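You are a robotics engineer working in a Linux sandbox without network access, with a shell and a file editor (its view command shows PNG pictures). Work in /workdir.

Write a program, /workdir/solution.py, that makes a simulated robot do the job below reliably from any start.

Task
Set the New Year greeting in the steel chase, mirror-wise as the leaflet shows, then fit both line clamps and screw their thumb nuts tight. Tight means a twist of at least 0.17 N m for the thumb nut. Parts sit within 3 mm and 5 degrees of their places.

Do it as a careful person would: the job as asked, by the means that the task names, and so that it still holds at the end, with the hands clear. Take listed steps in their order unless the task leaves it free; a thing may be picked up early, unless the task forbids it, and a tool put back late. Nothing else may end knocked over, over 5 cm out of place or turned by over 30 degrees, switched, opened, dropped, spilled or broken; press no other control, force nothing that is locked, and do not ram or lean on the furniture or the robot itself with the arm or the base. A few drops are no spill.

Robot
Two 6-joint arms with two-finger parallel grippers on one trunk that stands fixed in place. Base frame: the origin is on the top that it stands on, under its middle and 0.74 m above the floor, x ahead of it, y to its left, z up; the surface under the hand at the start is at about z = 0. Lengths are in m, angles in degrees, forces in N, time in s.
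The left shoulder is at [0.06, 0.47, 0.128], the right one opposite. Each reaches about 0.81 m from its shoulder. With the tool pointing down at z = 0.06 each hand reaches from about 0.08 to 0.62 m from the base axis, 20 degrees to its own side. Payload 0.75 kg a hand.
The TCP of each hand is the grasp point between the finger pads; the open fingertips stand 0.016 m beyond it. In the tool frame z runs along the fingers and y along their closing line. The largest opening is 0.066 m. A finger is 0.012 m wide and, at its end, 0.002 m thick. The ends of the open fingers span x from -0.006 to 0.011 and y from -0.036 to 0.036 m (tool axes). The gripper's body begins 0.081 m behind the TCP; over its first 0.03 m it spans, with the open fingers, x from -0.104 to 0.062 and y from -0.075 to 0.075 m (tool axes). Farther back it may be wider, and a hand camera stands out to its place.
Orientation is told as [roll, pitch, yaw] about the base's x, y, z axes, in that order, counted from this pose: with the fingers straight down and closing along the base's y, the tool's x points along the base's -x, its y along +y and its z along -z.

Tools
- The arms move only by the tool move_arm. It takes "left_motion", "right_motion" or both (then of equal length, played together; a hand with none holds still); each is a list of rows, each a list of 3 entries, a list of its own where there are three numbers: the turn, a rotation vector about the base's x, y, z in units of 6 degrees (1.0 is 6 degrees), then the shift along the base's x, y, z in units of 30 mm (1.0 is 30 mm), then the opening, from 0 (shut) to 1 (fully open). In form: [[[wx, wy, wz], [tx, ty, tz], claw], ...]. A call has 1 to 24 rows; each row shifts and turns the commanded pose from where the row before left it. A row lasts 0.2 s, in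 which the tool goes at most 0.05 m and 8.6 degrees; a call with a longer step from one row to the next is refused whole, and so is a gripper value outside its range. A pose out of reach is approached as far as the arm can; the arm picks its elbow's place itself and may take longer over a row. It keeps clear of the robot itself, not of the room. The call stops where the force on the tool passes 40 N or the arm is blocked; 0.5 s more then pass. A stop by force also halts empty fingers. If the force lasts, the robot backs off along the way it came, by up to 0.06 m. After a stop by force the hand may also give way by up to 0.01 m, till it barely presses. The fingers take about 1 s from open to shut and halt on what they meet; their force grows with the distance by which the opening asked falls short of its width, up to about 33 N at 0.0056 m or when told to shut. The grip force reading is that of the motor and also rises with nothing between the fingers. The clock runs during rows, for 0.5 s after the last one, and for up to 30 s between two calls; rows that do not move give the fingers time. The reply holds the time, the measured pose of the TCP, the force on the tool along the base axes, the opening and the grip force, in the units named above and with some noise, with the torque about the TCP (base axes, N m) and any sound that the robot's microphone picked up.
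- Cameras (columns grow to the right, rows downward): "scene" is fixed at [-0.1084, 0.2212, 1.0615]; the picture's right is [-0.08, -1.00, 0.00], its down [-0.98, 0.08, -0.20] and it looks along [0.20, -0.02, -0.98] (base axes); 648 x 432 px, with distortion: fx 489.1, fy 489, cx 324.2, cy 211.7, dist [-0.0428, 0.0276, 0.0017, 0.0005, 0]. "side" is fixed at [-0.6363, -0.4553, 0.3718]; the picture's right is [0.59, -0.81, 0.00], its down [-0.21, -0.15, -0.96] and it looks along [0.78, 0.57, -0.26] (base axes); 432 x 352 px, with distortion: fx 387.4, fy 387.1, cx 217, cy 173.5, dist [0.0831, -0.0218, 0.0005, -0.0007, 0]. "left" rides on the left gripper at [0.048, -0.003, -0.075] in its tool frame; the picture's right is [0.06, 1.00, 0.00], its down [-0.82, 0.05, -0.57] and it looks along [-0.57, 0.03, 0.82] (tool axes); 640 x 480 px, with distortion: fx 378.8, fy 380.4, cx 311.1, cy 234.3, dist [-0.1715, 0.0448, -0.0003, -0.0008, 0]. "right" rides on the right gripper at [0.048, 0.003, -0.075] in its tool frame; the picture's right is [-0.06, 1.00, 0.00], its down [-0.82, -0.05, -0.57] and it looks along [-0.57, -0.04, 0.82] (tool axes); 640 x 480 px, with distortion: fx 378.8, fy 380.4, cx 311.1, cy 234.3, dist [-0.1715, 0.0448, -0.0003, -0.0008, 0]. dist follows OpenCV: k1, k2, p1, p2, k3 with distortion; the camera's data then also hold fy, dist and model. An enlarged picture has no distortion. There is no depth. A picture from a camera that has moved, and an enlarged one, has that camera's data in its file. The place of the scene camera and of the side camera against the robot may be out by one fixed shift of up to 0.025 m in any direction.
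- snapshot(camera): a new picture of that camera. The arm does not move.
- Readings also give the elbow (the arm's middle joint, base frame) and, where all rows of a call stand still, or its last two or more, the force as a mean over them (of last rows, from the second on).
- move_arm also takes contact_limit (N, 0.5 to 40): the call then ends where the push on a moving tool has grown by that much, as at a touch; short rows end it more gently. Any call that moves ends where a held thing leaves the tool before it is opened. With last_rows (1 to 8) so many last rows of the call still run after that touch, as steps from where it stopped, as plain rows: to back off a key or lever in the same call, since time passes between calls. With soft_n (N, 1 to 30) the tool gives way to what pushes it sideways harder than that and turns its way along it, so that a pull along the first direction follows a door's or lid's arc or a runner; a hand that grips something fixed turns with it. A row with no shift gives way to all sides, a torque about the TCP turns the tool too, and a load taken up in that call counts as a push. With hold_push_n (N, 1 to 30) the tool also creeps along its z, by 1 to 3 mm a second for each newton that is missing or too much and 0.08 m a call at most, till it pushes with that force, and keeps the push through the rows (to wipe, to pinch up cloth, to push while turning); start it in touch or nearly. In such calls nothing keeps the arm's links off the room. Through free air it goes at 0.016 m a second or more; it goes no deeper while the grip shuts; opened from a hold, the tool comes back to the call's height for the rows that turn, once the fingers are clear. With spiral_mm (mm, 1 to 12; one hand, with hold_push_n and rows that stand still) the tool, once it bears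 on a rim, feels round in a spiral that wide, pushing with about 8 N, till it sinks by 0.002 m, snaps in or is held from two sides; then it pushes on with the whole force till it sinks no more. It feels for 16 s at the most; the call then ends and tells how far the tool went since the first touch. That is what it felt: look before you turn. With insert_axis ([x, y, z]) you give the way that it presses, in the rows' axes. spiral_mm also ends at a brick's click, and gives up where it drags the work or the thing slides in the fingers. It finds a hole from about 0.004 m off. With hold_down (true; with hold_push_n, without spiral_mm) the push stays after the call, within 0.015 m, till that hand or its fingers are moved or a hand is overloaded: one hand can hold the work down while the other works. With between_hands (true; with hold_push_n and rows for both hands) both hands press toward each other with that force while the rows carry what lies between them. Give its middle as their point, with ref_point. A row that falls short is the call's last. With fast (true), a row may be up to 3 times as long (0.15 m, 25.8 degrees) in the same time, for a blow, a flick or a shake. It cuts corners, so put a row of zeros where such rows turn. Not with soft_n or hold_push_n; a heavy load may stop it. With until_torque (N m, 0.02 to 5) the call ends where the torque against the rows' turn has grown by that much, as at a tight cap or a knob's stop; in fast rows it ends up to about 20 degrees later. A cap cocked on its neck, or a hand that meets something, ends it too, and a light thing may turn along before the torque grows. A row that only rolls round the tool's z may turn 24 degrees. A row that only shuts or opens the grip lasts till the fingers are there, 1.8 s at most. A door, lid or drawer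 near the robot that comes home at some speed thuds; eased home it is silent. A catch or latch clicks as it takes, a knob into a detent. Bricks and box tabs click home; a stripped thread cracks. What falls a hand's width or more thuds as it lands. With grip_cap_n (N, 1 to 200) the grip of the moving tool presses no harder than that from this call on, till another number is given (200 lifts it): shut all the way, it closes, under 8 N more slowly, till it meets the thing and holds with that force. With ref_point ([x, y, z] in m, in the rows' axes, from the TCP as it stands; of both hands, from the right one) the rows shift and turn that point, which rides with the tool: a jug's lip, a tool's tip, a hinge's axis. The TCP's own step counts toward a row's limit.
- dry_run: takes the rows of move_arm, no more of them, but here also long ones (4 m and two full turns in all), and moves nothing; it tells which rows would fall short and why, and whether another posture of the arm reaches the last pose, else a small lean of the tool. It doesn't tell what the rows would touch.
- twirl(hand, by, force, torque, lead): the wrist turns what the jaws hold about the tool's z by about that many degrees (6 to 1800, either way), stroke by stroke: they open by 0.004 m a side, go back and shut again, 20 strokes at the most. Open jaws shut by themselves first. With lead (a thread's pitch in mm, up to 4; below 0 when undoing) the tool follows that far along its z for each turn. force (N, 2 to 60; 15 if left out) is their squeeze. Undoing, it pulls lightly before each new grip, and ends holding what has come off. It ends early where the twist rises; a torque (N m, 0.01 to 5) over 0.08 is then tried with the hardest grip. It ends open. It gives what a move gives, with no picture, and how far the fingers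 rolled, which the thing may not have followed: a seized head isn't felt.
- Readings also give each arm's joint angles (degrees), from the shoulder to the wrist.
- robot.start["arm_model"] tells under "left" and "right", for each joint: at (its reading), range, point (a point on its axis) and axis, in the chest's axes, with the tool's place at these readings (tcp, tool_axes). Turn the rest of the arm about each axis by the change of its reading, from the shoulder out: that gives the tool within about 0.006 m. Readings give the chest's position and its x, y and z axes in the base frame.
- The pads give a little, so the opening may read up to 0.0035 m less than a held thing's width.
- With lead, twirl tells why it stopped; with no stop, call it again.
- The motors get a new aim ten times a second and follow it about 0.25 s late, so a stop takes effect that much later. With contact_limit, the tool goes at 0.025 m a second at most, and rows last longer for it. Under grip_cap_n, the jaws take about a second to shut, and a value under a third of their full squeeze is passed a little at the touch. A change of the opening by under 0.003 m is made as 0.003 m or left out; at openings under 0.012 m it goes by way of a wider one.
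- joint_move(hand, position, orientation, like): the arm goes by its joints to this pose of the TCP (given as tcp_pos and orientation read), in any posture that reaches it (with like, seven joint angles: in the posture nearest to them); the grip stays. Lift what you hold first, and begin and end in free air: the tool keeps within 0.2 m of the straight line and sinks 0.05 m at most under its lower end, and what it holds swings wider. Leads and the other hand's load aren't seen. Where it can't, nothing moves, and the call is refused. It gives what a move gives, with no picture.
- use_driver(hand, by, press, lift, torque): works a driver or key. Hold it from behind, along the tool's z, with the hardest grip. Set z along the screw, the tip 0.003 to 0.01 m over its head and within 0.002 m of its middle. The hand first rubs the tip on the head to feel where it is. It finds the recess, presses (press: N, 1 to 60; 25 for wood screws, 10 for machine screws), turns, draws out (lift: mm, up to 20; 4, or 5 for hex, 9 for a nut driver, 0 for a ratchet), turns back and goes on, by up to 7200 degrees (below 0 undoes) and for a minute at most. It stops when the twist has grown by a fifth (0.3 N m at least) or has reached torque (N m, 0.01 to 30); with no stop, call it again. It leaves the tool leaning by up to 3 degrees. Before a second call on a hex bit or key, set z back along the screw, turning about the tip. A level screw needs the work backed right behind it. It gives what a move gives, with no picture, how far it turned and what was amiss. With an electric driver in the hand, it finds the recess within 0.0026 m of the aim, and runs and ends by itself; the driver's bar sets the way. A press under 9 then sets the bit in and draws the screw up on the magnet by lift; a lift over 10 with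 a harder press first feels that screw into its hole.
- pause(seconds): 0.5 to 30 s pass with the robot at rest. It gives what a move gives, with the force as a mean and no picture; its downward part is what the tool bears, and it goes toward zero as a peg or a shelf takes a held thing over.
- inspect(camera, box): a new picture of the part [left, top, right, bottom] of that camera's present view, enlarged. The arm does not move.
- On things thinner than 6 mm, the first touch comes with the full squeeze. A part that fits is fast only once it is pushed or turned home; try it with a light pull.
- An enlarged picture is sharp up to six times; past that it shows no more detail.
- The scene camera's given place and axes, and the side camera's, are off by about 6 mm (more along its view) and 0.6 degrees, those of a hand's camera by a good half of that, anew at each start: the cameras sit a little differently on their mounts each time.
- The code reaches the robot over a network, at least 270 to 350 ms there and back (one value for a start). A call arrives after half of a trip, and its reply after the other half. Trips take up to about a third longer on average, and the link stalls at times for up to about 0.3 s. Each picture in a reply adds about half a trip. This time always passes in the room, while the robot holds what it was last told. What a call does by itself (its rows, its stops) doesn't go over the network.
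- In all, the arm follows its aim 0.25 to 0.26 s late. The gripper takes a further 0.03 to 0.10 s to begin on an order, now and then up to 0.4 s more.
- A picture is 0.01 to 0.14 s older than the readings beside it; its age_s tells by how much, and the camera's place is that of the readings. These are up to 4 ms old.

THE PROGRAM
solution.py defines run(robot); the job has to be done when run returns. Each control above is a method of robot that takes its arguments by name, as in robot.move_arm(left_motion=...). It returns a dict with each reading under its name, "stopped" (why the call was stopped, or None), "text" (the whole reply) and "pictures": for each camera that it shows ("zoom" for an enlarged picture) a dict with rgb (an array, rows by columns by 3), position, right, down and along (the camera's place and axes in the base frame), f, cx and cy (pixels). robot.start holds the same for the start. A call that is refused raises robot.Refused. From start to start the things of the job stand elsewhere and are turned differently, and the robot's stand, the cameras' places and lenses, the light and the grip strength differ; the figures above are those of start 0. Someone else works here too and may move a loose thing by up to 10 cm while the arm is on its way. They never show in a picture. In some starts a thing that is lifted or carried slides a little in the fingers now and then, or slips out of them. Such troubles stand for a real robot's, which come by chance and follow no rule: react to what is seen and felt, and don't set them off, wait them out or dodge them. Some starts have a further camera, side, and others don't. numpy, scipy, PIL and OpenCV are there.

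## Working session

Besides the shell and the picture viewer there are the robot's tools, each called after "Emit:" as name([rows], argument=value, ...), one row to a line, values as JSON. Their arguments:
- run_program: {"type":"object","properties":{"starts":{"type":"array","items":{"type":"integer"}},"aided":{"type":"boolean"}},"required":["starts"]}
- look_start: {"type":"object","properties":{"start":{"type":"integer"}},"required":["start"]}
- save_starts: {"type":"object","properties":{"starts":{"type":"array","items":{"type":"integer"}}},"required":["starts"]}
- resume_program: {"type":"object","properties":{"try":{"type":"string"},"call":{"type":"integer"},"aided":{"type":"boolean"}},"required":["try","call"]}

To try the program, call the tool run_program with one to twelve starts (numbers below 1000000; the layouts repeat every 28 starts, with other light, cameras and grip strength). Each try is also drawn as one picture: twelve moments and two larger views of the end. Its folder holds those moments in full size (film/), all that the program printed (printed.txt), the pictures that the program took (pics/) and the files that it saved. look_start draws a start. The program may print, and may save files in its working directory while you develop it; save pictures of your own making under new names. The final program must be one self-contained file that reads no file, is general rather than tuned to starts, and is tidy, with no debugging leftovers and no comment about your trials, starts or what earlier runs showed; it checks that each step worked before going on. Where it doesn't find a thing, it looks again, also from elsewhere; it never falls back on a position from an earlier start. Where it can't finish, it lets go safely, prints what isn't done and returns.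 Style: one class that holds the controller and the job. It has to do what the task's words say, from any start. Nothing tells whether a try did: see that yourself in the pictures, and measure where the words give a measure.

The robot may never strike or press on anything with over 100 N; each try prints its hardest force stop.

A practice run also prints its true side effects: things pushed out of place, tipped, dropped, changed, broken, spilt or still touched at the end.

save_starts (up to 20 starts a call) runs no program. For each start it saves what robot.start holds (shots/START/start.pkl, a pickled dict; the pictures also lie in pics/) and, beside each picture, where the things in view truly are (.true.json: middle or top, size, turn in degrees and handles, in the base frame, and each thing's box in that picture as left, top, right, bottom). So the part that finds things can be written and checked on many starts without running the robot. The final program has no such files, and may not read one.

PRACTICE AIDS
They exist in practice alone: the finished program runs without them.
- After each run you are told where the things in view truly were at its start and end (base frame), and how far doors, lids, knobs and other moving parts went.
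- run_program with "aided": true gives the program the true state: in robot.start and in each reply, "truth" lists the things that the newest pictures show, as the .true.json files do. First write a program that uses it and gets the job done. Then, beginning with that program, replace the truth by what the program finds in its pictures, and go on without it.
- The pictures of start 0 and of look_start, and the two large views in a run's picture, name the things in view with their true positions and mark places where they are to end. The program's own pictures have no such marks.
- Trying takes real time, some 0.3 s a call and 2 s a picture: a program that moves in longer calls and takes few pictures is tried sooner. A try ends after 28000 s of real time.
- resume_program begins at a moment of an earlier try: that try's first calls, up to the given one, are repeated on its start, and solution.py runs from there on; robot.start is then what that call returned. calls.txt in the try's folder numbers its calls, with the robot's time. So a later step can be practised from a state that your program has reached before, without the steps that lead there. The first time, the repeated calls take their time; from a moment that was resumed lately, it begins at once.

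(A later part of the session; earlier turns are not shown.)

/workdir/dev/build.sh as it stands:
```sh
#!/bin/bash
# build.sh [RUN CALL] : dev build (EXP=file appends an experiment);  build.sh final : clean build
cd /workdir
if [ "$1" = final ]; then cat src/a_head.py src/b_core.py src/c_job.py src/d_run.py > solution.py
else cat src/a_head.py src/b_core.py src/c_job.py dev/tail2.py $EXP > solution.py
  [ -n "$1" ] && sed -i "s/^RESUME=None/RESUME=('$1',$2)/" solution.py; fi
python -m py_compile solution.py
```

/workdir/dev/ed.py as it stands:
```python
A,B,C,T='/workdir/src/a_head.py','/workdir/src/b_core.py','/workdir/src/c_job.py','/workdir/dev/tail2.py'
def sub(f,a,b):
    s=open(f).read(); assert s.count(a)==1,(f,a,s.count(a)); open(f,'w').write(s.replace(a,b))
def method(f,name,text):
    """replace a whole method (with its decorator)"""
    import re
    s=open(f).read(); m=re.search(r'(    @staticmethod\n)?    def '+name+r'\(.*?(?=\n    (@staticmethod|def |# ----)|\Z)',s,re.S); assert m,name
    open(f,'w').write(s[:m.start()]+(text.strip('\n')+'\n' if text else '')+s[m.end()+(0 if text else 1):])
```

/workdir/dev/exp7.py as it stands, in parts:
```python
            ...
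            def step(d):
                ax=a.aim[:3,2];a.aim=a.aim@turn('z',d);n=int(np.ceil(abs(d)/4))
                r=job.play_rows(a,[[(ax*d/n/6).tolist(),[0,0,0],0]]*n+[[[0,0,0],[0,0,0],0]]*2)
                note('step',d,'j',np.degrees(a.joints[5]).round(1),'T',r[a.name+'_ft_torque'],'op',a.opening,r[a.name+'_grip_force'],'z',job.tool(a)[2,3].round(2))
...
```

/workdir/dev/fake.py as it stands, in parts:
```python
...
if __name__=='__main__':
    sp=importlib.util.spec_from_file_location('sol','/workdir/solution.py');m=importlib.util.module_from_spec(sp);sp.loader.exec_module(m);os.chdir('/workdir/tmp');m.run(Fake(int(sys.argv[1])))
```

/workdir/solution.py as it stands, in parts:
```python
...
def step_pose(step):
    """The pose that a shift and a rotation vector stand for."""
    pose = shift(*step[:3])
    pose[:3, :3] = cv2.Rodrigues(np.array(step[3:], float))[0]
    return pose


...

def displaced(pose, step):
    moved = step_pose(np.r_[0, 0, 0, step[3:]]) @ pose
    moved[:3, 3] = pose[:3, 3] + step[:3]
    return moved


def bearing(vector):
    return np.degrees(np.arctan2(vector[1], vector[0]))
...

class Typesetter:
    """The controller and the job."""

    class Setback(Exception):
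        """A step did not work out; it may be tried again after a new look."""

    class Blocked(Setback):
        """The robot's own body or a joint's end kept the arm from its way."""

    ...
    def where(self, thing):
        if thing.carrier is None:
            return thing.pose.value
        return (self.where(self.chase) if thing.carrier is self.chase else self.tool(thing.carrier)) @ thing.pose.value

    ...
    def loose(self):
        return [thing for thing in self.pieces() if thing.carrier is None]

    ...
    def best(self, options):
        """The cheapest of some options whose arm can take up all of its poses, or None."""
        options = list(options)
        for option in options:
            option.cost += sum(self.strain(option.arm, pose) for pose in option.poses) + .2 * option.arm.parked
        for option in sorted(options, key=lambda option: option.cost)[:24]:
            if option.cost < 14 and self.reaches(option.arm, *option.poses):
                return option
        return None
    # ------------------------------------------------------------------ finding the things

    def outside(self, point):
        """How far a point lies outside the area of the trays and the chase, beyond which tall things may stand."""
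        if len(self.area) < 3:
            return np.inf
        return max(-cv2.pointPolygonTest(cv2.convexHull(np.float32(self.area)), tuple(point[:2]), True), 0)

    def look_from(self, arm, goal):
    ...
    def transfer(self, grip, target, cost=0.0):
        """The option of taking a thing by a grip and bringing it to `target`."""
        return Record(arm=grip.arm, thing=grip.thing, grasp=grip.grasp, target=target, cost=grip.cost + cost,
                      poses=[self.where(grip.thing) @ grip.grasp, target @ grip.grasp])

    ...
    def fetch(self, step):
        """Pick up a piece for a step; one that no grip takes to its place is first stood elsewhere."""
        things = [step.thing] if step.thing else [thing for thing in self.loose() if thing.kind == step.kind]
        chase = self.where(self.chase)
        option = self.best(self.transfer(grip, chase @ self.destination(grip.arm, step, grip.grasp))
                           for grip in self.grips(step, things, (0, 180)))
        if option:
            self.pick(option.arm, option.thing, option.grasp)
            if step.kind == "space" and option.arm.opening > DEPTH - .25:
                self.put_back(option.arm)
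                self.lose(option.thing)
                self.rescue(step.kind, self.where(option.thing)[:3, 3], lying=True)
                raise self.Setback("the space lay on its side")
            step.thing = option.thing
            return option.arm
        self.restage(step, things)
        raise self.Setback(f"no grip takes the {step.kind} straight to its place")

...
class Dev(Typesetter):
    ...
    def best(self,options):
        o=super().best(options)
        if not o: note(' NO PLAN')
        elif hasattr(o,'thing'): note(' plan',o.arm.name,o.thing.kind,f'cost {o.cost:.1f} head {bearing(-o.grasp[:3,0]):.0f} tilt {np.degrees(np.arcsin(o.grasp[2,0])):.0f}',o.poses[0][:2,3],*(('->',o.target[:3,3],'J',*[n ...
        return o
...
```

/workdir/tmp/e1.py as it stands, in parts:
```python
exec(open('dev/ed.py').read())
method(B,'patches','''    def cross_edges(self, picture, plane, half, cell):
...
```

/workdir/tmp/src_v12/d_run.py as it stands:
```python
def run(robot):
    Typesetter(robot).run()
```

```bash
cd /workdir && python - <<'E'
exec(open('dev/ed.py').read())
sub(C,"""        things = [step.thing] if step.thing else [thing for thing in self.loose() if thing.kind == step.kind]
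        chase = self.where(self.chase)
        option = self.best(self.transfer(grip, chase @ self""","""        spare = [thing for thing in self.loose() if all(other.thing is not thing for other in self.steps)]
        things = [step.thing] if step.thing else [thing for thing in spare if thing.kind == step.kind]
        chase = self.where(self.chase)
        option = self.best(self.transfer(grip, chase @ self""")
E
awk 'length>120 {print FILENAME": "FNR}' src/*.py; dev/build.sh final && cp -r src tmp/src_v13 && tail -22 solution.py && grep -nE "open\(|pickle|truth|note\(|print\(" solution.py; python -m pyflakes solution.py 2>&1 | head; python - <<'E'
import re,ast
s=open('/workdir/solution.py').read()
t=ast.parse(s)
names=[n.name for n in ast.walk(t) if isinstance(n,(ast.FunctionDef,ast.ClassDef))]+[x.id for n in t.body if isinstance(n,ast.Assign) for tg in n.targets for x in ast.walk(tg) if isinstance(x,ast.Name)]
print('unused',[n for n in names if len(re.findall(r'\b'+n+r'\b',s))<2])
print(re.findall(r'.*\n\n\n\n.*',s), s.count('\n'))
i=s.index('class Typesetter'); print(repr(s[i-50:i+20])); i=s.index('finding the things'); print(repr(s[i-110:i+30]))
E
grep -h "TEXT" runs/04[4-9]_*/notes.txt runs/050_*/notes.txt | sed 's/^\[[^]]*\] //' | sed 's/[-0-9.]\+/N/g' | cut -c1-90 | sort | uniq -c | sort -rn | head -12
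```

```text
    def withdraw(self):
        """Put down whatever is still held and take both hands away."""
        self.recover()
        for arm in sorted(self.arms, key=lambda arm: arm.parked):
            self.park(arm)

    def run(self):
        try:
            self.persist(self.prepare)
            while self.pending():
                self.persist(self.carry_out)
            print("The greeting is set, both clamps are fitted and both nuts are tight.")
        except self.Setback as reason:
            print(f"Stopped ({reason}). Not done:",
                  ", ".join(f"{step.kind} of the line {step.line.name}" for step in self.pending()))
        self.setbacks = 0
        try:
            self.persist(self.withdraw)
        except self.Setback as reason:
            print(f"The hands are not clear ({reason}).")
def run(robot):
    Typesetter(robot).run()
1743:            print("The greeting is set, both clamps are fitted and both nuts are tight.")
1745:            print(f"Stopped ({reason}). Not done:",
1751:            print(f"The hands are not clear ({reason}).")
python3.13: No module named pyflakes
unused ['displaced', '__init__']
[] 1753
'START), None))\n    return types + clamps + nuts\n\n\nclass Typesetter:\n  '
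'   return option\n        return None\n    # ------------------------------------------------------------------ finding the things\n\n    def ou'
     85 TEXT ["right hand would fall short: row N, N (row N: the arm would meet the robot's body; 
     80 TEXT ["left hand would fall short: row N, N (row N: the arm would meet the robot's body; s
     27 TEXT ['the left tool went since the first touch: [N, N, N]']
     17 TEXT ['the right tool went since the first touch: [N, N, N]']
     16 TEXT ["left hand would fall short: row N (row N: the arm would meet the robot's body; shor
     10 TEXT ["left hand would fall short: row N, N (row N: the arm can't take that pose from this
     10 TEXT ["left hand out of reach, approached as far as the arm can: row N (row N: the arm wou
      9 TEXT ["left hand would fall short: row N (row N: the arm can't take that pose from this po
      6 TEXT ["left hand would fall short: row N, N, N (row N: the arm would meet the robot's body
      5 TEXT ["left hand would fall short: row N, N, N (row N: the arm can't take that pose from t
      3 TEXT ["right hand out of reach, approached as far as the arm can: row N (row N: the arm wo
      2 TEXT ["right hand would fall short: row N, N, N, N (row N: the arm would meet the robot's 
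```

```bash
cd /workdir && python - <<'E'
exec(open('dev/ed.py').read())
sub(A,'''def displaced(pose, step):
    moved = step_pose(np.r_[0, 0, 0, step[3:]]) @ pose
    moved[:3, 3] = pose[:3, 3] + step[:3]
    return moved


''','')
s=open(B).read(); open(B,'w').write(s.rstrip('\n')+'\n\n')
open('src/d_run.py','w').write('\n\ndef run(robot):\n    Typesetter(robot).run()\n')
E
dev/build.sh final && rm -rf tmp/src_v13 && cp -r src tmp/src_v13 && cp solution.py tmp/final_v13.py && tail -6 solution.py && md5sum solution.py && rm -rf runs/04[89]_*/pics
```

```text
        except self.Setback as reason:
            print(f"The hands are not clear ({reason}).")


def run(robot):
    Typesetter(robot).run()
6876c854babaefc9bda1ae4f1baeb89d  solution.py
```

Emit:
run_program(starts=[2001,2002,2003,2004,2005,2006,2007,2008,2009,2010,2011,2012])

```text
start 2001: the program ran to its end; ended at 1115 s after 827 calls; force stops 0; side effects: none; picture: runs/051_start2001/film.png
truly, at the start (base frame, m): steel type chase middle [0.284, 0.039, 0.015], turned -112.0 degrees; blank spacer middle [0.288, -0.195, 0.017], turned -92.0 degrees; letter h type middle [0.337, 0.323, 0.019], turned -98.0 degrees; letter a type middle [0.231, 0.286, 0.019], turned -98.0 degrees; letter p type middle [0.238, -0.193, 0.019], turned -92.0 degrees; letter p type middle [0.189, 0.345, 0.019], turned -98.0 degrees; letter y type middle [0.273, 0.227, 0.019], turned -98.0 degrees; blank spacer middle [0.174, 0.242, 0.017], turned -98.0 degrees; line clamp middle [0.327, 0.249, 0.013], turned -98.0 degrees; star type middle [0.236, -0.245, 0.019], turned -92.0 degrees; figure two type middle [0.286, -0.247, 0.019], turned -92.0 degrees; figure nought type middle [0.184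, -0.296, 0.019], turned -92.0 degrees; figure two type middle [0.181, 0.293, 0.019], turned -98.0 degrees; figure seven type middle [0.188, -0.192, 0.019], turned -92.0 degrees; star type middle [0.238, 0.338, 0.019], turned -98.0 degrees; line clamp middle [0.337, -0.224, 0.013], turned -92.0 degrees
truly, at the end (base frame, m): steel type chase middle [0.284, 0.039, 0.015], turned -112.0 degrees; blank spacer middle [0.286, -0.011, 0.018], turned -112.0 degrees; letter h type middle [0.291, 0.001, 0.02], turned -112.0 degrees; letter a type middle [0.298, 0.017, 0.02], turned -112.0 degrees; letter p type middle [0.309, 0.045, 0.02], turned -112.0 degrees; letter p type middle [0.304, 0.032, 0.02], turned -112.0 degrees; letter y type middle [0.315, 0.06, 0.02], turned -112.0 degrees; blank spacer middle [0.32, 0.072, 0.018], turned -112.0 degrees; line clamp middle [0.332, 0.1, 0.014], turned 68.0 degrees; star type middle [0.25, 0.013, 0.02], turned -112.0 degrees; figure two type middle [0.257, 0.03, 0.02], turned -112.0 degrees; figure nought type middle [0.263, 0.042, 0.02], turned -112.0 degrees; figure two type middle [0.268, 0.055, 0.02], turned -112.0 degrees; figure seven type middle [0.273, 0.068, 0.02], turned -112.0 degrees; star type middle [0.279, 0.084, 0.02], turned -112.0 degrees; line clamp middle [0.237, -0.02, 0.014], turned -112.0 degrees
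The greeting is set, both clamps are fitted and both nuts are tight.

start 2002: the program ran to its end; ended at 1027 s after 812 calls; force stops 0; side effects: none; picture: runs/051_start2002/film.png
truly, at the start (base frame, m): steel type chase middle [0.17, 0.002, 0.015], turned -97.0 degrees; blank spacer middle [0.15, -0.191, 0.017], turned -79.0 degrees; letter h type middle [0.311, 0.296, 0.019], turned -98.0 degrees; letter a type middle [0.204, 0.259, 0.019], turned -98.0 degrees; letter p type middle [0.101, -0.2, 0.019], turned -79.0 degrees; letter p type middle [0.163, 0.318, 0.019], turned -98.0 degrees; letter y type middle [0.246, 0.2, 0.019], turned -98.0 degrees; blank spacer middle [0.147, 0.215, 0.017], turned -98.0 degrees; line clamp middle [0.3, 0.222, 0.013], turned -98.0 degrees; star type middle [0.111, -0.251, 0.019], turned -79.0 degrees; figure two type middle [0.16, -0.242, 0.019], turned -79.0 degrees; figure nought type middle [0.071, -0.312, 0.019], turned -79.0 degrees; figure two type middle [0.155, 0.267, 0.019], turned -98.0 degrees; figure seven type middle [0.052, -0.21, 0.019], turned -79.0 degrees; star type middle [0.212, 0.311, 0.019], turned -98.0 degrees; line clamp middle [0.204, -0.209, 0.013], turned -79.0 degrees
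truly, at the end (base frame, m): steel type chase middle [0.17, 0.002, 0.015], turned -97.0 degrees; blank spacer middle [0.186, -0.047, 0.018], turned -97.0 degrees; letter h type middle [0.187, -0.033, 0.02], turned -97.0 degrees; letter a type middle [0.19, -0.016, 0.02], turned -97.0 degrees; letter p type middle [0.191, 0.0, 0.02], turned -97.0 degrees; letter p type middle [0.193, 0.014, 0.02], turned -97.0 degrees; letter y type middle [0.195, 0.029, 0.02], turned -97.0 degrees; blank spacer middle [0.197, 0.042, 0.018], turned -97.0 degrees; line clamp middle [0.2, 0.072, 0.014], turned 83.0 degrees; star type middle [0.145, -0.034, 0.02], turned -97.0 degrees; figure two type middle [0.151, 0.013, 0.02], turned -96.0 degrees; figure nought type middle [0.149, -0.001, 0.02], turned -97.0 degrees; figure two type middle [0.147, -0.015, 0.02], turned -96.0 degrees; figure seven type middle [0.152, 0.026, 0.02], turned -96.0 degrees; star type middle [0.155, 0.044, 0.02], turned -97.0 degrees; line clamp middle [0.14, -0.068, 0.014], turned -97.0 degrees
The greeting is set, both clamps are fitted and both nuts are tight.

start 2003: the program ran to its end; ended at 1292 s after 957 calls; force stops 0; side effects: none; picture: runs/051_start2003/film.png
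truly, at the start (base frame, m): steel type chase middle [0.251, 0.031, 0.015], turned -81.0 degrees; blank spacer middle [0.25, -0.159, 0.017], turned -65.0 degrees; letter h type middle [0.295, 0.384, 0.019], turned -73.0 degrees; letter a type middle [0.214, 0.305, 0.019], turned -73.0 degrees; letter p type middle [0.205, -0.18, 0.019], turned -65.0 degrees; letter p type middle [0.151, 0.34, 0.019], turned -73.0 degrees; letter y type middle [0.277, 0.27, 0.019], turned -73.0 degrees; blank spacer middle [0.182, 0.24, 0.017], turned -73.0 degrees; line clamp middle [0.317, 0.313, 0.013], turned -73.0 degrees; star type middle [0.227, -0.227, 0.019], turned -65.0 degrees; figure two type middle [0.272, -0.206, 0.019], turned -65.0 degrees; figure nought type middle [0.203, -0.295, 0.019], turned -65.0 degrees; figure two type middle [0.167, 0.29, 0.019], turned -73.0 degrees; figure seven type middle [0.159, -0.201, 0.019], turned -65.0 degrees; star type middle [0.199, 0.355, 0.019], turned -73.0 degrees; line clamp middle [0.307, -0.163, 0.013], turned -65.0 degrees
truly, at the end (base frame, m): steel type chase middle [0.251, 0.031, 0.015], turned -81.0 degrees; blank spacer middle [0.278, -0.012, 0.018], turned -81.0 degrees; letter h type middle [0.277, 0.002, 0.02], turned -81.0 degrees; letter a type middle [0.274, 0.019, 0.02], turned -81.0 degrees; letter p type middle [0.269, 0.049, 0.02], turned -81.0 degrees; letter p type middle [0.271, 0.035, 0.02], turned -81.0 degrees; letter y type middle [0.267, 0.064, 0.02], turned -81.0 degrees; blank spacer middle [0.265, 0.077, 0.018], turned -81.0 degrees; line clamp middle [0.26, 0.107, 0.014], turned 99.0 degrees; star type middle [0.236, -0.009, 0.02], turned -81.0 degrees; figure two type middle [0.233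, 0.009, 0.02], turned -81.0 degrees; figure nought type middle [0.231, 0.022, 0.02], turned -81.0 degrees; figure two type middle [0.229, 0.036, 0.02], turned -81.0 degrees; figure seven type middle [0.226, 0.049, 0.02], turned -81.0 degrees; star type middle [0.224, 0.067, 0.02], turned -81.0 degrees; line clamp middle [0.241, -0.045, 0.014], turned -82.0 degrees
The greeting is set, both clamps are fitted and both nuts are tight.

start 2004: the program ran to its end; ended at 1097 s after 835 calls; force stops 0; side effects: none; picture: runs/051_start2004/film.png
truly, at the start (base frame, m): steel type chase middle [0.255, 0.012, 0.015], turned -93.0 degrees; blank spacer middle [0.263, -0.174, 0.017], turned -84.0 degrees; letter h type middle [0.367, 0.337, 0.019], turned -109.0 degrees; letter a type middle [0.256, 0.321, 0.019], turned -109.0 degrees; letter p type middle [0.214, -0.179, 0.019], turned -84.0 degrees; letter p type middle [0.226, 0.387, 0.019], turned -109.0 degrees; letter y type middle [0.286, 0.256, 0.019], turned -109.0 degrees; blank spacer middle [0.191, 0.289, 0.017], turned -109.0 degrees; line clamp middle [0.343, 0.267, 0.013], turned -109.0 degrees; star type middle [0.219, -0.231, 0.019], turned -84.0 degrees; figure two type middle [0.268, -0.226, 0.019], turned -84.0 degrees; figure nought type middle [0.174, -0.287, 0.019], turned -84.0 degrees; figure two type middle [0.209, 0.338, 0.019], turned -109.0 degrees; figure seven type middle [0.164, -0.184, 0.019], turned -84.0 degrees; star type middle [0.273, 0.37, 0.019], turned -109.0 degrees; line clamp middle [0.316, -0.197, 0.013], turned -84.0 degrees
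truly, at the end (base frame, m): steel type chase middle [0.255, 0.012, 0.015], turned -93.0 degrees; blank spacer middle [0.273, -0.035, 0.018], turned -93.0 degrees; letter h type middle [0.274, -0.022, 0.02], turned -93.0 degrees; letter a type middle [0.275, -0.005, 0.02], turned -93.0 degrees; letter p type middle [0.276, 0.026, 0.02], turned -93.0 degrees; letter p type middle [0.276, 0.011, 0.02], turned -93.0 degrees; letter y type middle [0.277, 0.042, 0.02], turned -93.0 degrees; blank spacer middle [0.278, 0.055, 0.018], turned -93.0 degrees; line clamp middle [0.28, 0.084, 0.014], turned 87.0 degrees; star type middle [0.232, -0.025, 0.02], turned -93.0 degrees; figure two type middle [0.233, -0.006, 0.02], turned -93.0 degrees; figure nought type middle [0.233, 0.008, 0.02], turned -93.0 degrees; figure two type middle [0.234, 0.021, 0.02], turned -93.0 degrees; figure seven type middle [0.235, 0.035, 0.02], turned -93.0 degrees; star type middle [0.236, 0.053, 0.02], turned -93.0 degrees; line clamp middle [0.23, -0.06, 0.014], turned -94.0 degrees
The greeting is set, both clamps are fitted and both nuts are tight.

start 2005: the program ran to its end; ended at 1167 s after 862 calls; force stops 0; side effects: none; picture: runs/051_start2005/film.png
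truly, at the start (base frame, m): steel type chase middle [0.209, 0.027, 0.015], turned -80.0 degrees; blank spacer middle [0.255, -0.205, 0.017], turned -107.0 degrees; letter h type middle [0.319, 0.352, 0.019], turned -78.0 degrees; letter a type middle [0.233, 0.28, 0.019], turned -78.0 degrees; letter p type middle [0.207, -0.191, 0.019], turned -107.0 degrees; letter p type middle [0.173, 0.321, 0.019], turned -78.0 degrees; letter y type middle [0.292, 0.24, 0.019], turned -78.0 degrees; blank spacer middle [0.195, 0.219, 0.017], turned -78.0 degrees; line clamp middle [0.335, 0.279, 0.013], turned -78.0 degrees; star type middle [0.192, -0.241, 0.019], turned -107.0 degrees; figure two type middle [0.24, -0.255, 0.019], turned -107.0 degrees; figure nought type middle [0.129, -0.276, 0.019], turned -107.0 degrees; figure two type middle [0.184, 0.27, 0.019], turned -78.0 degrees; figure seven type middle [0.159, -0.176, 0.019], turned -107.0 degrees; star type middle [0.222, 0.331, 0.019], turned -78.0 degrees; line clamp middle [0.295, -0.246, 0.013], turned -107.0 degrees
truly, at the end (base frame, m): steel type chase middle [0.209, 0.027, 0.015], turned -80.0 degrees; blank spacer middle [0.237, -0.015, 0.018], turned -80.0 degrees; letter h type middle [0.235, -0.002, 0.02], turned -80.0 degrees; letter a type middle [0.232, 0.015, 0.02], turned -80.0 degrees; letter p type middle [0.227, 0.045, 0.02], turned -80.0 degrees; letter p type middle [0.229, 0.031, 0.02], turned -80.0 degrees; letter y type middle [0.224, 0.061, 0.02], turned -79.0 degrees; blank spacer middle [0.222, 0.074, 0.018], turned -80.0 degrees; line clamp middle [0.217, 0.102, 0.014], turned 100.0 degrees; star type middle [0.194, -0.014, 0.02], turned -80.0 degrees; figure two type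 middle [0.192, 0.004, 0.02], turned -80.0 degrees; figure nought type middle [0.189, 0.018, 0.02], turned -80.0 degrees; figure two type middle [0.187, 0.032, 0.02], turned -80.0 degrees; figure seven type middle [0.185, 0.045, 0.02], turned -80.0 degrees; star type middle [0.181, 0.062, 0.02], turned -80.0 degrees; line clamp middle [0.201, -0.049, 0.014], turned -80.0 degrees
The greeting is set, both clamps are fitted and both nuts are tight.

start 2006: the program ran to its end; ended at 1070 s after 819 calls; force stops 0; side effects: none; picture: runs/051_start2006/film.png
truly, at the start (base frame, m): steel type chase middle [0.219, -0.007, 0.015], turned -56.0 degrees; blank spacer middle [0.232, -0.177, 0.017], turned -89.0 degrees; letter h type middle [0.239, 0.295, 0.019], turned -90.0 degrees; letter a type middle [0.139, 0.244, 0.019], turned -90.0 degrees; letter p type middle [0.182, -0.178, 0.019], turned -89.0 degrees; letter p type middle [0.089, 0.296, 0.019], turned -90.0 degrees; letter y type middle [0.189, 0.191, 0.019], turned -90.0 degrees; blank spacer middle [0.089, 0.192, 0.017], turned -90.0 degrees; line clamp middle [0.239, 0.22, 0.013], turned -90.0 degrees; star type middle [0.183, -0.23, 0.019], turned -89.0 degrees; figure two type middle [0.233, -0.229, 0.019], turned -89.0 degrees; figure nought type middle [0.134, -0.282, 0.019], turned -89.0 degrees; figure two type middle [0.089, 0.244, 0.019], turned -90.0 degrees; figure seven type middle [0.132, -0.178, 0.019], turned -89.0 degrees; star type middle [0.139, 0.296, 0.019], turned -90.0 degrees; line clamp middle [0.283, -0.204, 0.013], turned -89.0 degrees
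truly, at the end (base frame, m): steel type chase middle [0.219, -0.008, 0.015], turned -56.0 degrees; blank spacer middle [0.262, -0.034, 0.018], turned -56.0 degrees; letter h type middle [0.254, -0.023, 0.02], turned -56.0 degrees; letter a type middle [0.244, -0.008, 0.02], turned -56.0 degrees; letter p type middle [0.235, 0.005, 0.02], turned -56.0 degrees; letter p type middle [0.227, 0.017, 0.02], turned -56.0 degrees; letter y type middle [0.218, 0.03, 0.02], turned -56.0 degrees; blank spacer middle [0.211, 0.041, 0.018], turned -56.0 degrees; line clamp middle [0.195, 0.065, 0.014], turned 124.0 degrees; star type middle [0.179, 0.014, 0.02], turned -56.0 degrees; figure two type middle [0.196, -0.012, 0.02], turned -56.0 degrees; figure nought type middle [0.204, -0.024, 0.02], turned -56.0 degrees; figure two type middle [0.212, -0.035, 0.02], turned -56.0 degrees; figure seven type middle [0.189, -0.001, 0.02], turned -56.0 degrees; star type middle [0.222, -0.05, 0.02], turned -56.0 degrees; line clamp middle [0.242, -0.08, 0.014], turned -56.0 degrees
The greeting is set, both clamps are fitted and both nuts are tight.

start 2007: the program ran to its end; ended at 1052 s after 815 calls; force stops 0; side effects: none; picture: runs/051_start2007/film.png
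truly, at the start (base frame, m): steel type chase middle [0.204, 0.023, 0.015], turned -65.0 degrees; blank spacer middle [0.233, -0.197, 0.017], turned -94.0 degrees; letter h type middle [0.317, 0.305, 0.019], turned -106.0 degrees; letter a type middle [0.207, 0.282, 0.019], turned -106.0 degrees; letter p type middle [0.183, -0.194, 0.019], turned -94.0 degrees; letter p type middle [0.173, 0.345, 0.019], turned -106.0 degrees; letter y type middle [0.241, 0.218, 0.019], turned -106.0 degrees; blank spacer middle [0.145, 0.245, 0.017], turned -106.0 degrees; line clamp middle [0.297, 0.233, 0.013], turned -106.0 degrees; star type middle [0.179, -0.246, 0.019], turned -94.0 degrees; figure two type middle [0.229, -0.249, 0.019], turned -94.0 degrees; figure nought type middle [0.125, -0.294, 0.019], turned -94.0 degrees; figure two type middle [0.159, 0.295, 0.019], turned -106.0 degrees; figure seven type middle [0.133, -0.19, 0.019], turned -94.0 degrees; star type middle [0.221, 0.332, 0.019], turned -106.0 degrees; line clamp middle [0.281, -0.229, 0.013], turned -94.0 degrees
truly, at the end (base frame, m): steel type chase middle [0.204, 0.023, 0.015], turned -65.0 degrees; blank spacer middle [0.204, 0.072, 0.018], turned -65.0 degrees; letter h type middle [0.237, 0.002, 0.02], turned -65.0 degrees; letter a type middle [0.229, 0.017, 0.02], turned -65.0 degrees; letter p type middle [0.217, 0.045, 0.02], turned -65.0 degrees; letter p type middle [0.222, 0.032, 0.02], turned -65.0 degrees; letter y type middle [0.21, 0.06, 0.02], turned -65.0 degrees; blank spacer middle [0.242, -0.01, 0.018], turned -65.0 degrees; line clamp middle [0.192, 0.098, 0.014], turned 115.0 degrees; star type middle [0.201, -0.021, 0.02], turned -65.0 degrees; figure two type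 middle [0.181, 0.021, 0.02], turned -65.0 degrees; figure nought type middle [0.187, 0.009, 0.02], turned -65.0 degrees; figure two type middle [0.193, -0.004, 0.02], turned -65.0 degrees; figure seven type middle [0.176, 0.033, 0.02], turned -65.0 degrees; star type middle [0.168, 0.05, 0.02], turned -65.0 degrees; line clamp middle [0.216, -0.053, 0.014], turned -65.0 degrees
The greeting is set, both clamps are fitted and both nuts are tight.

start 2008: the program ran to its end; ended at 1155 s after 852 calls; force stops 0; side effects: none; picture: runs/051_start2008/film.png
truly, at the start (base frame, m): steel type chase middle [0.27, 0.054, 0.015], turned -88.0 degrees; blank spacer middle [0.172, -0.105, 0.017], turned -91.0 degrees; letter h type middle [0.324, 0.351, 0.019], turned -94.0 degrees; letter a type middle [0.22, 0.306, 0.019], turned -94.0 degrees; letter p type middle [0.122, -0.104, 0.019], turned -91.0 degrees; letter p type middle [0.174, 0.361, 0.019], turned -94.0 degrees; letter y type middle [0.267, 0.251, 0.019], turned -94.0 degrees; blank spacer middle [0.167, 0.258, 0.017], turned -94.0 degrees; line clamp middle [0.318, 0.276, 0.013], turned -94.0 degrees; star type middle [0.121, -0.156, 0.019], turned -91.0 degrees; figure two type middle [0.171, -0.157, 0.019], turned -91.0 degrees; figure nought type middle [0.07, -0.206, 0.019], turned -91.0 degrees; figure two type middle [0.17, 0.309, 0.019], turned -94.0 degrees; figure seven type middle [0.073, -0.103, 0.019], turned -91.0 degrees; star type middle [0.224, 0.358, 0.019], turned -94.0 degrees; line clamp middle [0.222, -0.134, 0.013], turned -91.0 degrees
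truly, at the end (base frame, m): steel type chase middle [0.27, 0.054, 0.015], turned -87.0 degrees; blank spacer middle [0.289, 0.098, 0.018], turned -88.0 degrees; letter h type middle [0.292, 0.022, 0.02], turned -88.0 degrees; letter a type middle [0.291, 0.039, 0.02], turned -88.0 degrees; letter p type middle [0.29, 0.07, 0.02], turned -88.0 degrees; letter p type middle [0.29, 0.055, 0.02], turned -88.0 degrees; letter y type middle [0.289, 0.085, 0.02], turned -88.0 degrees; blank spacer middle [0.292, 0.009, 0.018], turned -88.0 degrees; line clamp middle [0.288, 0.128, 0.014], turned 92.0 degrees; star type middle [0.25, 0.014, 0.02], turned -87.0 degrees; figure two type middle [0.249, 0.033, 0.02], turned -88.0 degrees; figure nought type middle [0.249, 0.047, 0.02], turned -85.0 degrees; figure two type middle [0.248, 0.061, 0.02], turned -87.0 degrees; figure seven type middle [0.248, 0.074, 0.02], turned -87.0 degrees; star type middle [0.247, 0.092, 0.02], turned -87.0 degrees; line clamp middle [0.252, -0.02, 0.014], turned -87.0 degrees
The greeting is set, both clamps are fitted and both nuts are tight.

start 2009: the program ran to its end; ended at 1107 s after 831 calls; force stops 0; side effects: none; picture: runs/051_start2009/film.png
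truly, at the start (base frame, m): steel type chase middle [0.266, 0.018, 0.015], turned -103.0 degrees; blank spacer middle [0.221, -0.188, 0.017], turned -95.0 degrees; letter h type middle [0.333, 0.339, 0.019], turned -97.0 degrees; letter a type middle [0.227, 0.299, 0.019], turned -97.0 degrees; letter p type middle [0.171, -0.184, 0.019], turned -95.0 degrees; letter p type middle [0.184, 0.357, 0.019], turned -97.0 degrees; letter y type middle [0.271, 0.242, 0.019], turned -97.0 degrees; blank spacer middle [0.172, 0.253, 0.017], turned -97.0 degrees; line clamp middle [0.324, 0.265, 0.013], turned -97.0 degrees; star type middle [0.166, -0.235, 0.019], turned -95.0 degrees; figure two type middle [0.216, -0.24, 0.019], turned -95.0 degrees; figure nought type middle [0.112, -0.283, 0.019], turned -95.0 degrees; figure two type middle [0.178, 0.305, 0.019], turned -97.0 degrees; figure seven type middle [0.121, -0.179, 0.019], turned -95.0 degrees; star type middle [0.233, 0.351, 0.019], turned -97.0 degrees; line clamp middle [0.268, -0.22, 0.013], turned -95.0 degrees
truly, at the end (base frame, m): steel type chase middle [0.266, 0.018, 0.015], turned -103.0 degrees; blank spacer middle [0.277, -0.032, 0.018], turned -103.0 degrees; letter h type middle [0.28, -0.019, 0.02], turned -103.0 degrees; letter a type middle [0.283, -0.002, 0.02], turned -103.0 degrees; letter p type middle [0.29, 0.028, 0.02], turned -103.0 degrees; letter p type middle [0.287, 0.014, 0.02], turned -103.0 degrees; letter y type middle [0.294, 0.043, 0.02], turned -103.0 degrees; blank spacer middle [0.297, 0.056, 0.018], turned -103.0 degrees; line clamp middle [0.303, 0.085, 0.014], turned 77.0 degrees; star type middle [0.238, -0.015, 0.02], turned -103.0 degrees; figure two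 type middle [0.242, 0.002, 0.02], turned -103.0 degrees; figure nought type middle [0.245, 0.016, 0.02], turned -103.0 degrees; figure two type middle [0.248, 0.03, 0.02], turned -104.0 degrees; figure seven type middle [0.251, 0.043, 0.02], turned -103.0 degrees; star type middle [0.255, 0.061, 0.02], turned -103.0 degrees; line clamp middle [0.229, -0.05, 0.014], turned -103.0 degrees
The greeting is set, both clamps are fitted and both nuts are tight.

start 2010: the program ran to its end; ended at 1228 s after 881 calls; force stops 0; side effects: none; picture: runs/051_start2010/film.png
truly, at the start (base frame, m): steel type chase middle [0.222, 0.021, 0.015], turned -74.0 degrees; blank spacer middle [0.189, -0.186, 0.017], turned -74.0 degrees; letter h type middle [0.257, 0.36, 0.019], turned -78.0 degrees; letter a type middle [0.17, 0.288, 0.019], turned -78.0 degrees; letter p type middle [0.141, -0.2, 0.019], turned -74.0 degrees; letter p type middle [0.11, 0.328, 0.019], turned -78.0 degrees; letter y type middle [0.23, 0.248, 0.019], turned -78.0 degrees; blank spacer middle [0.133, 0.227, 0.017], turned -78.0 degrees; line clamp middle [0.273, 0.287, 0.013], turned -78.0 degrees; star type middle [0.155, -0.25, 0.019], turned -74.0 degrees; figure two type middle [0.203, -0.236, 0.019], turned -74.0 degrees; figure nought type middle [0.122, -0.314, 0.019], turned -74.0 degrees; figure two type middle [0.121, 0.278, 0.019], turned -78.0 degrees; figure seven type middle [0.093, -0.214, 0.019], turned -74.0 degrees; star type middle [0.159, 0.339, 0.019], turned -78.0 degrees; line clamp middle [0.244, -0.199, 0.013], turned -74.0 degrees
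truly, at the end (base frame, m): steel type chase middle [0.222, 0.021, 0.015], turned -74.0 degrees; blank spacer middle [0.254, -0.018, 0.018], turned -74.0 degrees; letter h type middle [0.251, -0.005, 0.02], turned -74.0 degrees; letter a type middle [0.246, 0.012, 0.02], turned -74.0 degrees; letter p type middle [0.242, 0.027, 0.02], turned -74.0 degrees; letter p type middle [0.238, 0.041, 0.02], turned -74.0 degrees; letter y type middle [0.234, 0.056, 0.02], turned -74.0 degrees; blank spacer middle [0.23, 0.068, 0.018], turned -74.0 degrees; line clamp middle [0.222, 0.097, 0.014], turned 106.0 degrees; star type middle [0.212, -0.021, 0.02], turned -74.0 degrees; figure two type middle [0.2, 0.023, 0.02], turned -74.0 degrees; figure nought type middle [0.203, 0.01, 0.02], turned -74.0 degrees; figure two type middle [0.207, -0.003, 0.02], turned -74.0 degrees; figure seven type middle [0.196, 0.036, 0.02], turned -74.0 degrees; star type middle [0.191, 0.053, 0.02], turned -74.0 degrees; line clamp middle [0.222, -0.055, 0.014], turned -74.0 degrees
The greeting is set, both clamps are fitted and both nuts are tight.

start 2011: the program ran to its end; ended at 1059 s after 800 calls; force stops 0; side effects: none; picture: runs/051_start2011/film.png
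truly, at the start (base frame, m): steel type chase middle [0.167, 0.0, 0.015], turned -95.0 degrees; blank spacer middle [0.168, -0.203, 0.017], turned -108.0 degrees; letter h type middle [0.202, 0.308, 0.019], turned -90.0 degrees; letter a type middle [0.102, 0.256, 0.019], turned -90.0 degrees; letter p type middle [0.121, -0.187, 0.019], turned -108.0 degrees; letter p type middle [0.052, 0.308, 0.019], turned -90.0 degrees; letter y type middle [0.152, 0.204, 0.019], turned -90.0 degrees; blank spacer middle [0.052, 0.204, 0.017], turned -90.0 degrees; line clamp middle [0.202, 0.234, 0.013], turned -90.0 degrees; star type middle [0.104, -0.237, 0.019], turned -108.0 degrees; figure two type middle [0.152, -0.252, 0.019], turned -108.0 degrees; figure nought type middle [0.041, -0.271, 0.019], turned -108.0 degrees; figure two type middle [0.052, 0.256, 0.019], turned -90.0 degrees; figure seven type middle [0.073, -0.172, 0.019], turned -108.0 degrees; star type middle [0.102, 0.308, 0.019], turned -90.0 degrees; line clamp middle [0.207, -0.245, 0.013], turned -108.0 degrees
truly, at the end (base frame, m): steel type chase middle [0.167, 0.001, 0.015], turned -95.0 degrees; blank spacer middle [0.183, -0.047, 0.018], turned -96.0 degrees; letter h type middle [0.184, -0.033, 0.02], turned -95.0 degrees; letter a type middle [0.186, -0.016, 0.02], turned -95.0 degrees; letter p type middle [0.188, 0.0, 0.02], turned -95.0 degrees; letter p type middle [0.189, 0.014, 0.02], turned -95.0 degrees; letter y type middle [0.19, 0.03, 0.02], turned -95.0 degrees; blank spacer middle [0.192, 0.043, 0.018], turned -95.0 degrees; line clamp middle [0.194, 0.072, 0.014], turned 85.0 degrees; star type middle [0.15, 0.042, 0.02], turned -95.0 degrees; figure two type middle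 [0.147, 0.011, 0.02], turned -95.0 degrees; figure nought type middle [0.145, -0.003, 0.02], turned -95.0 degrees; figure two type middle [0.144, -0.016, 0.02], turned -95.0 degrees; figure seven type middle [0.148, 0.024, 0.02], turned -95.0 degrees; star type middle [0.142, -0.035, 0.02], turned -95.0 degrees; line clamp middle [0.139, -0.07, 0.014], turned -96.0 degrees
The greeting is set, both clamps are fitted and both nuts are tight.

start 2012: the program ran to its end; ended at 1105 s after 847 calls; force stops 0; side effects: none; picture: runs/051_start2012/film.png
truly, at the start (base frame, m): steel type chase middle [0.208, -0.033, 0.015], turned -82.0 degrees; blank spacer middle [0.152, -0.216, 0.017], turned -87.0 degrees; letter h type middle [0.212, 0.332, 0.019], turned -68.0 degrees; letter a type middle [0.138, 0.247, 0.019], turned -68.0 degrees; letter p type middle [0.102, -0.218, 0.019], turned -87.0 degrees; letter p type middle [0.073, 0.277, 0.019], turned -68.0 degrees; letter y type middle [0.204, 0.217, 0.019], turned -68.0 degrees; blank spacer middle [0.111, 0.18, 0.017], turned -68.0 degrees; line clamp middle [0.24, 0.262, 0.013], turned -68.0 degrees; star type middle [0.104, -0.27, 0.019], turned -87.0 degrees; figure two type middle [0.154, -0.268, 0.019], turned -87.0 degrees; figure nought type middle [0.057, -0.325, 0.019], turned -87.0 degrees; figure two type middle [0.092, 0.228, 0.019], turned -68.0 degrees; figure seven type middle [0.052, -0.221, 0.019], turned -87.0 degrees; star type middle [0.119, 0.295, 0.019], turned -68.0 degrees; line clamp middle [0.203, -0.241, 0.013], turned -87.0 degrees
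truly, at the end (base frame, m): steel type chase middle [0.208, -0.033, 0.015], turned -82.0 degrees; blank spacer middle [0.235, -0.076, 0.018], turned -82.0 degrees; letter h type middle [0.233, -0.062, 0.02], turned -82.0 degrees; letter a type middle [0.231, -0.045, 0.02], turned -82.0 degrees; letter p type middle [0.228, -0.029, 0.02], turned -81.0 degrees; letter p type middle [0.226, -0.015, 0.02], turned -81.0 degrees; letter y type middle [0.224, 0.0, 0.02], turned -81.0 degrees; blank spacer middle [0.222, 0.014, 0.018], turned -82.0 degrees; line clamp middle [0.218, 0.042, 0.014], turned 98.0 degrees; star type middle [0.181, 0.003, 0.02], turned -82.0 degrees; figure two type middle [0.186, -0.028, 0.02], turned -82.0 degrees; figure nought type middle [0.187, -0.042, 0.02], turned -82.0 degrees; figure two type middle [0.189, -0.056, 0.02], turned -81.0 degrees; figure seven type middle [0.184, -0.015, 0.02], turned -82.0 degrees; star type middle [0.192, -0.074, 0.02], turned -83.0 degrees; line clamp middle [0.197, -0.108, 0.014], turned -82.0 degrees
The greeting is set, both clamps are fitted and both nuts are tight.
```

```bash
cd /workdir && ls runs/051_start2001 runs/051_start2001/film; ls runs/051_start2001/pics | tail -4; ls runs/051_start2001/pics | wc -l; python -c "
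import cv2,glob
for f in sorted(glob.glob('runs/051_start2001/film/*'))[-4:]:
    im=cv2.imread(f); print(f,None if im is None else im.shape)
print(cv2.imread('runs/051_start2001/film.png').shape)"
```

```text
runs/051_start2001:
calls.txt
film
film.png
pics
printed.txt
solution.py

runs/051_start2001/film:
00_0s.png
01_31s.png
02_81s.png
03_121s.png
04_170s.png
05_265s.png
06_368s.png
07_564s.png
08_659s.png
09_773s.png
10_961s.png
11_1115s.png
858_right.json
858_right.png
866_right.json
866_right.png
302
runs/051_start2001/film/08_659s.png (400, 640, 3)
runs/051_start2001/film/09_773s.png (400, 640, 3)
runs/051_start2001/film/10_961s.png (400, 640, 3)
runs/051_start2001/film/11_1115s.png (400, 640, 3)
(1000, 1280, 3)
```

View /workdir/runs/051_start2003/film.png

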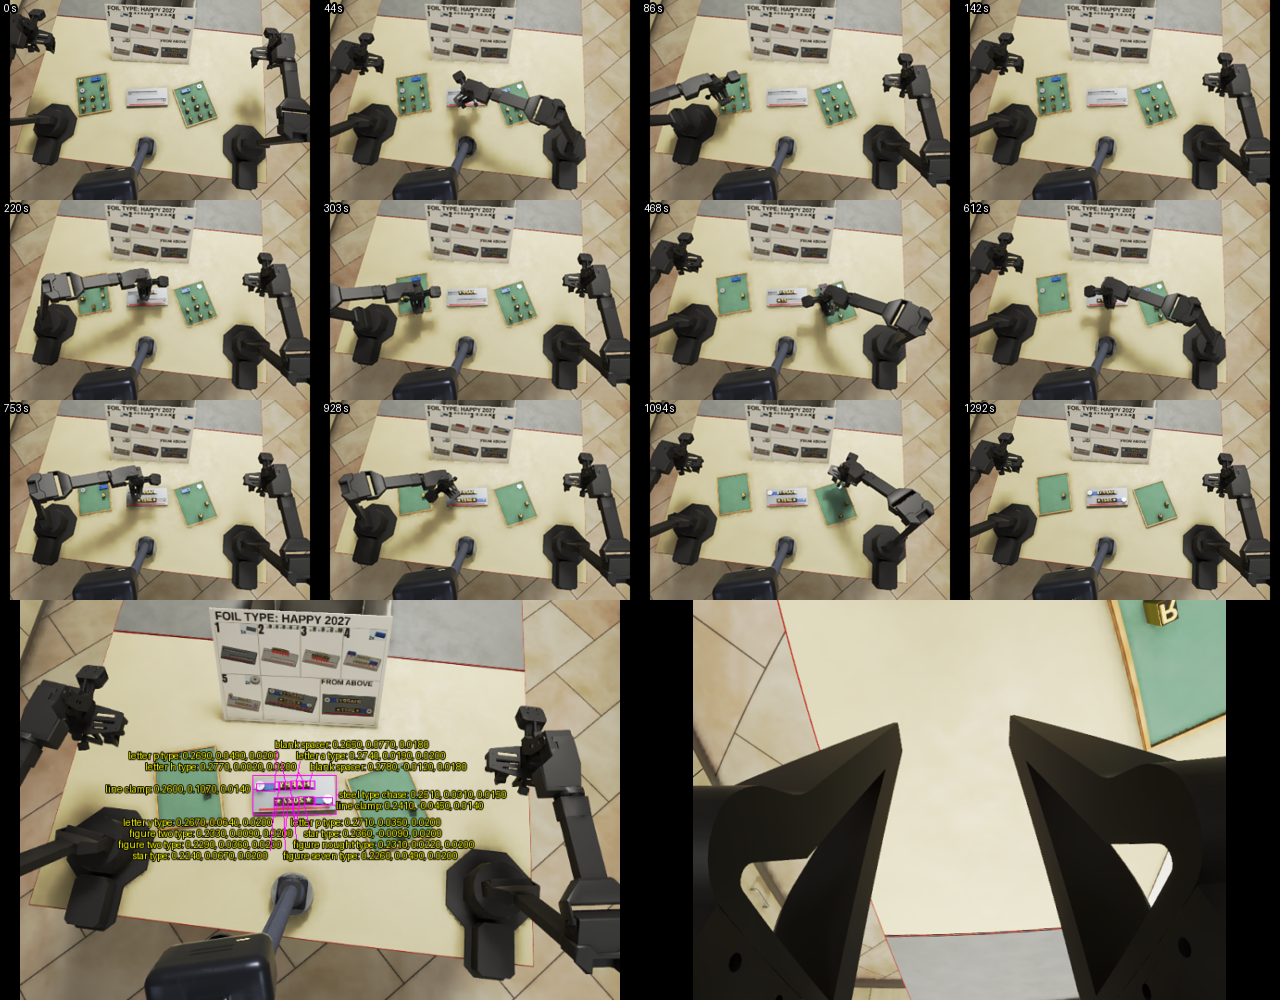

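```bash
cd /workdir && cat > tmp/ends.py <<'E'
import cv2,glob,sys,json,numpy as np
R=sorted(glob.glob(f'runs/{sys.argv[1]}_start*'));ims=[]
for r in R:
    im=cv2.imread(sorted(glob.glob(r+'/film/*'))[-1])[95:295,110:490]
    im=cv2.resize(im,None,fx=1.4,fy=1.4,interpolation=cv2.INTER_CUBIC);cv2.putText(im,r[-4:],(5,22),0,.8,(255,0,255),2);ims.append(im)
    ev=[]
    for f in sorted(glob.glob(r+'/pics/*.json'),key=lambda f:int(f.split('/')[-1].split('_')[0])):
        n=int(f.split('/')[-1].split('_')[0]);d=json.load(open(f))
        p=d.get('position') or d.get('pos')
        if n>100 and p[2]>.165: ev.append(n)
    print(r[-4:],'wide looks after the survey:',ev)
while len(ims)%3: ims.append(ims[0]*0)
cv2.imwrite(f'tmp/ends_{sys.argv[1]}.png',np.vstack([np.hstack(ims[i:i+3]) for i in range(0,len(ims),3)]))
E
python tmp/ends.py 051; head -c 600 runs/051_start2001/pics/866_right.json; tail -3 runs/051_start2001/calls.txt
```

```text
2001 wide looks after the survey: []
2002 wide looks after the survey: []
2003 wide looks after the survey: [368, 528]
2004 wide looks after the survey: [249]
2005 wide looks after the survey: [366, 387]
2006 wide looks after the survey: []
2007 wide looks after the survey: []
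2008 wide looks after the survey: [384, 485]
2009 wide looks after the survey: []
2010 wide looks after the survey: [104, 492]
2011 wide looks after the survey: []
2012 wide looks after the survey: [268]
{"position": [0.2529, -0.0805, 0.1244], "right": [-0.9413, -0.3344, 0.0456], "down": [-0.2475, 0.7757, 0.5806], "along": [-0.2295, 0.5352, -0.813], "f": 378.8, "cx": 311.1, "cy": 234.3, "fy": 380.4, "dist": [-0.1715, 0.0448, -0.0003, -0.0008, 0], "model": "radial", "age_s": 0.042}825 1110.5 s move_arm
826 1113.8 s move_arm
827 1114.9 s joint_move
```

View /workdir/tmp/ends_051.png

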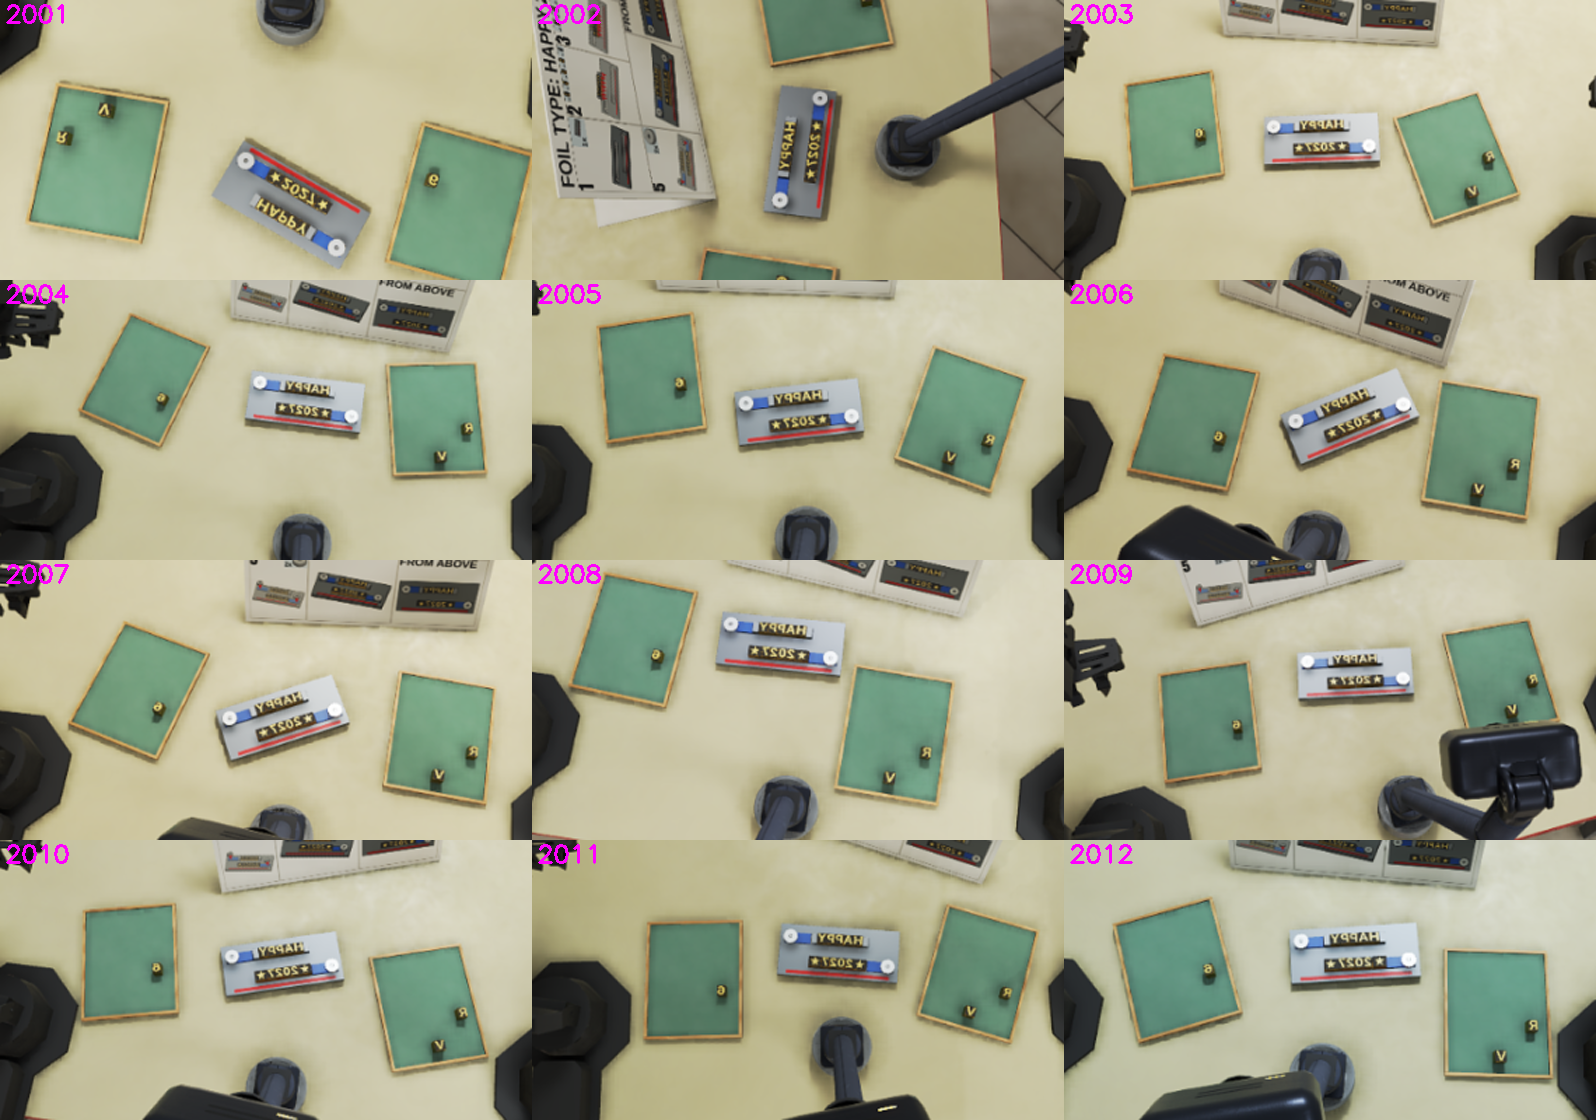

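```bash
cd /workdir && cat > tmp/ev.py <<'E'
import cv2,glob,sys,json,numpy as np
rows=[]
for r in sorted(glob.glob(f'runs/{sys.argv[1]}_start*')):
    F=sorted(glob.glob(r+'/pics/*.json'),key=lambda f:int(f.split('/')[-1].split('_')[0]));last=-9
    for i,f in enumerate(F):
        n=int(f.split('/')[-1].split('_')[0]);d=json.load(open(f))
        if n>100 and d['position'][2]>.165:
            if i-last>1:
                ims=[cv2.resize(cv2.imread(F[j][:-4]+'png'),(264,198),interpolation=cv2.INTER_AREA) for j in (i-1,i,i+1)]
                cv2.putText(ims[0],f'{r[-4:]}:{n}',(5,20),0,.65,(255,0,255),2);rows.append(np.hstack(ims+[np.full((198,8,3),255,np.uint8)]))
            last=i
if len(rows)%2: rows.append(rows[0]*0)
cv2.imwrite(f'tmp/ev_{sys.argv[1]}.png',np.vstack([np.hstack(rows[i:i+2]) for i in range(0,len(rows),2)]))
E
python tmp/ev.py 051
```

```text
(no output)
```

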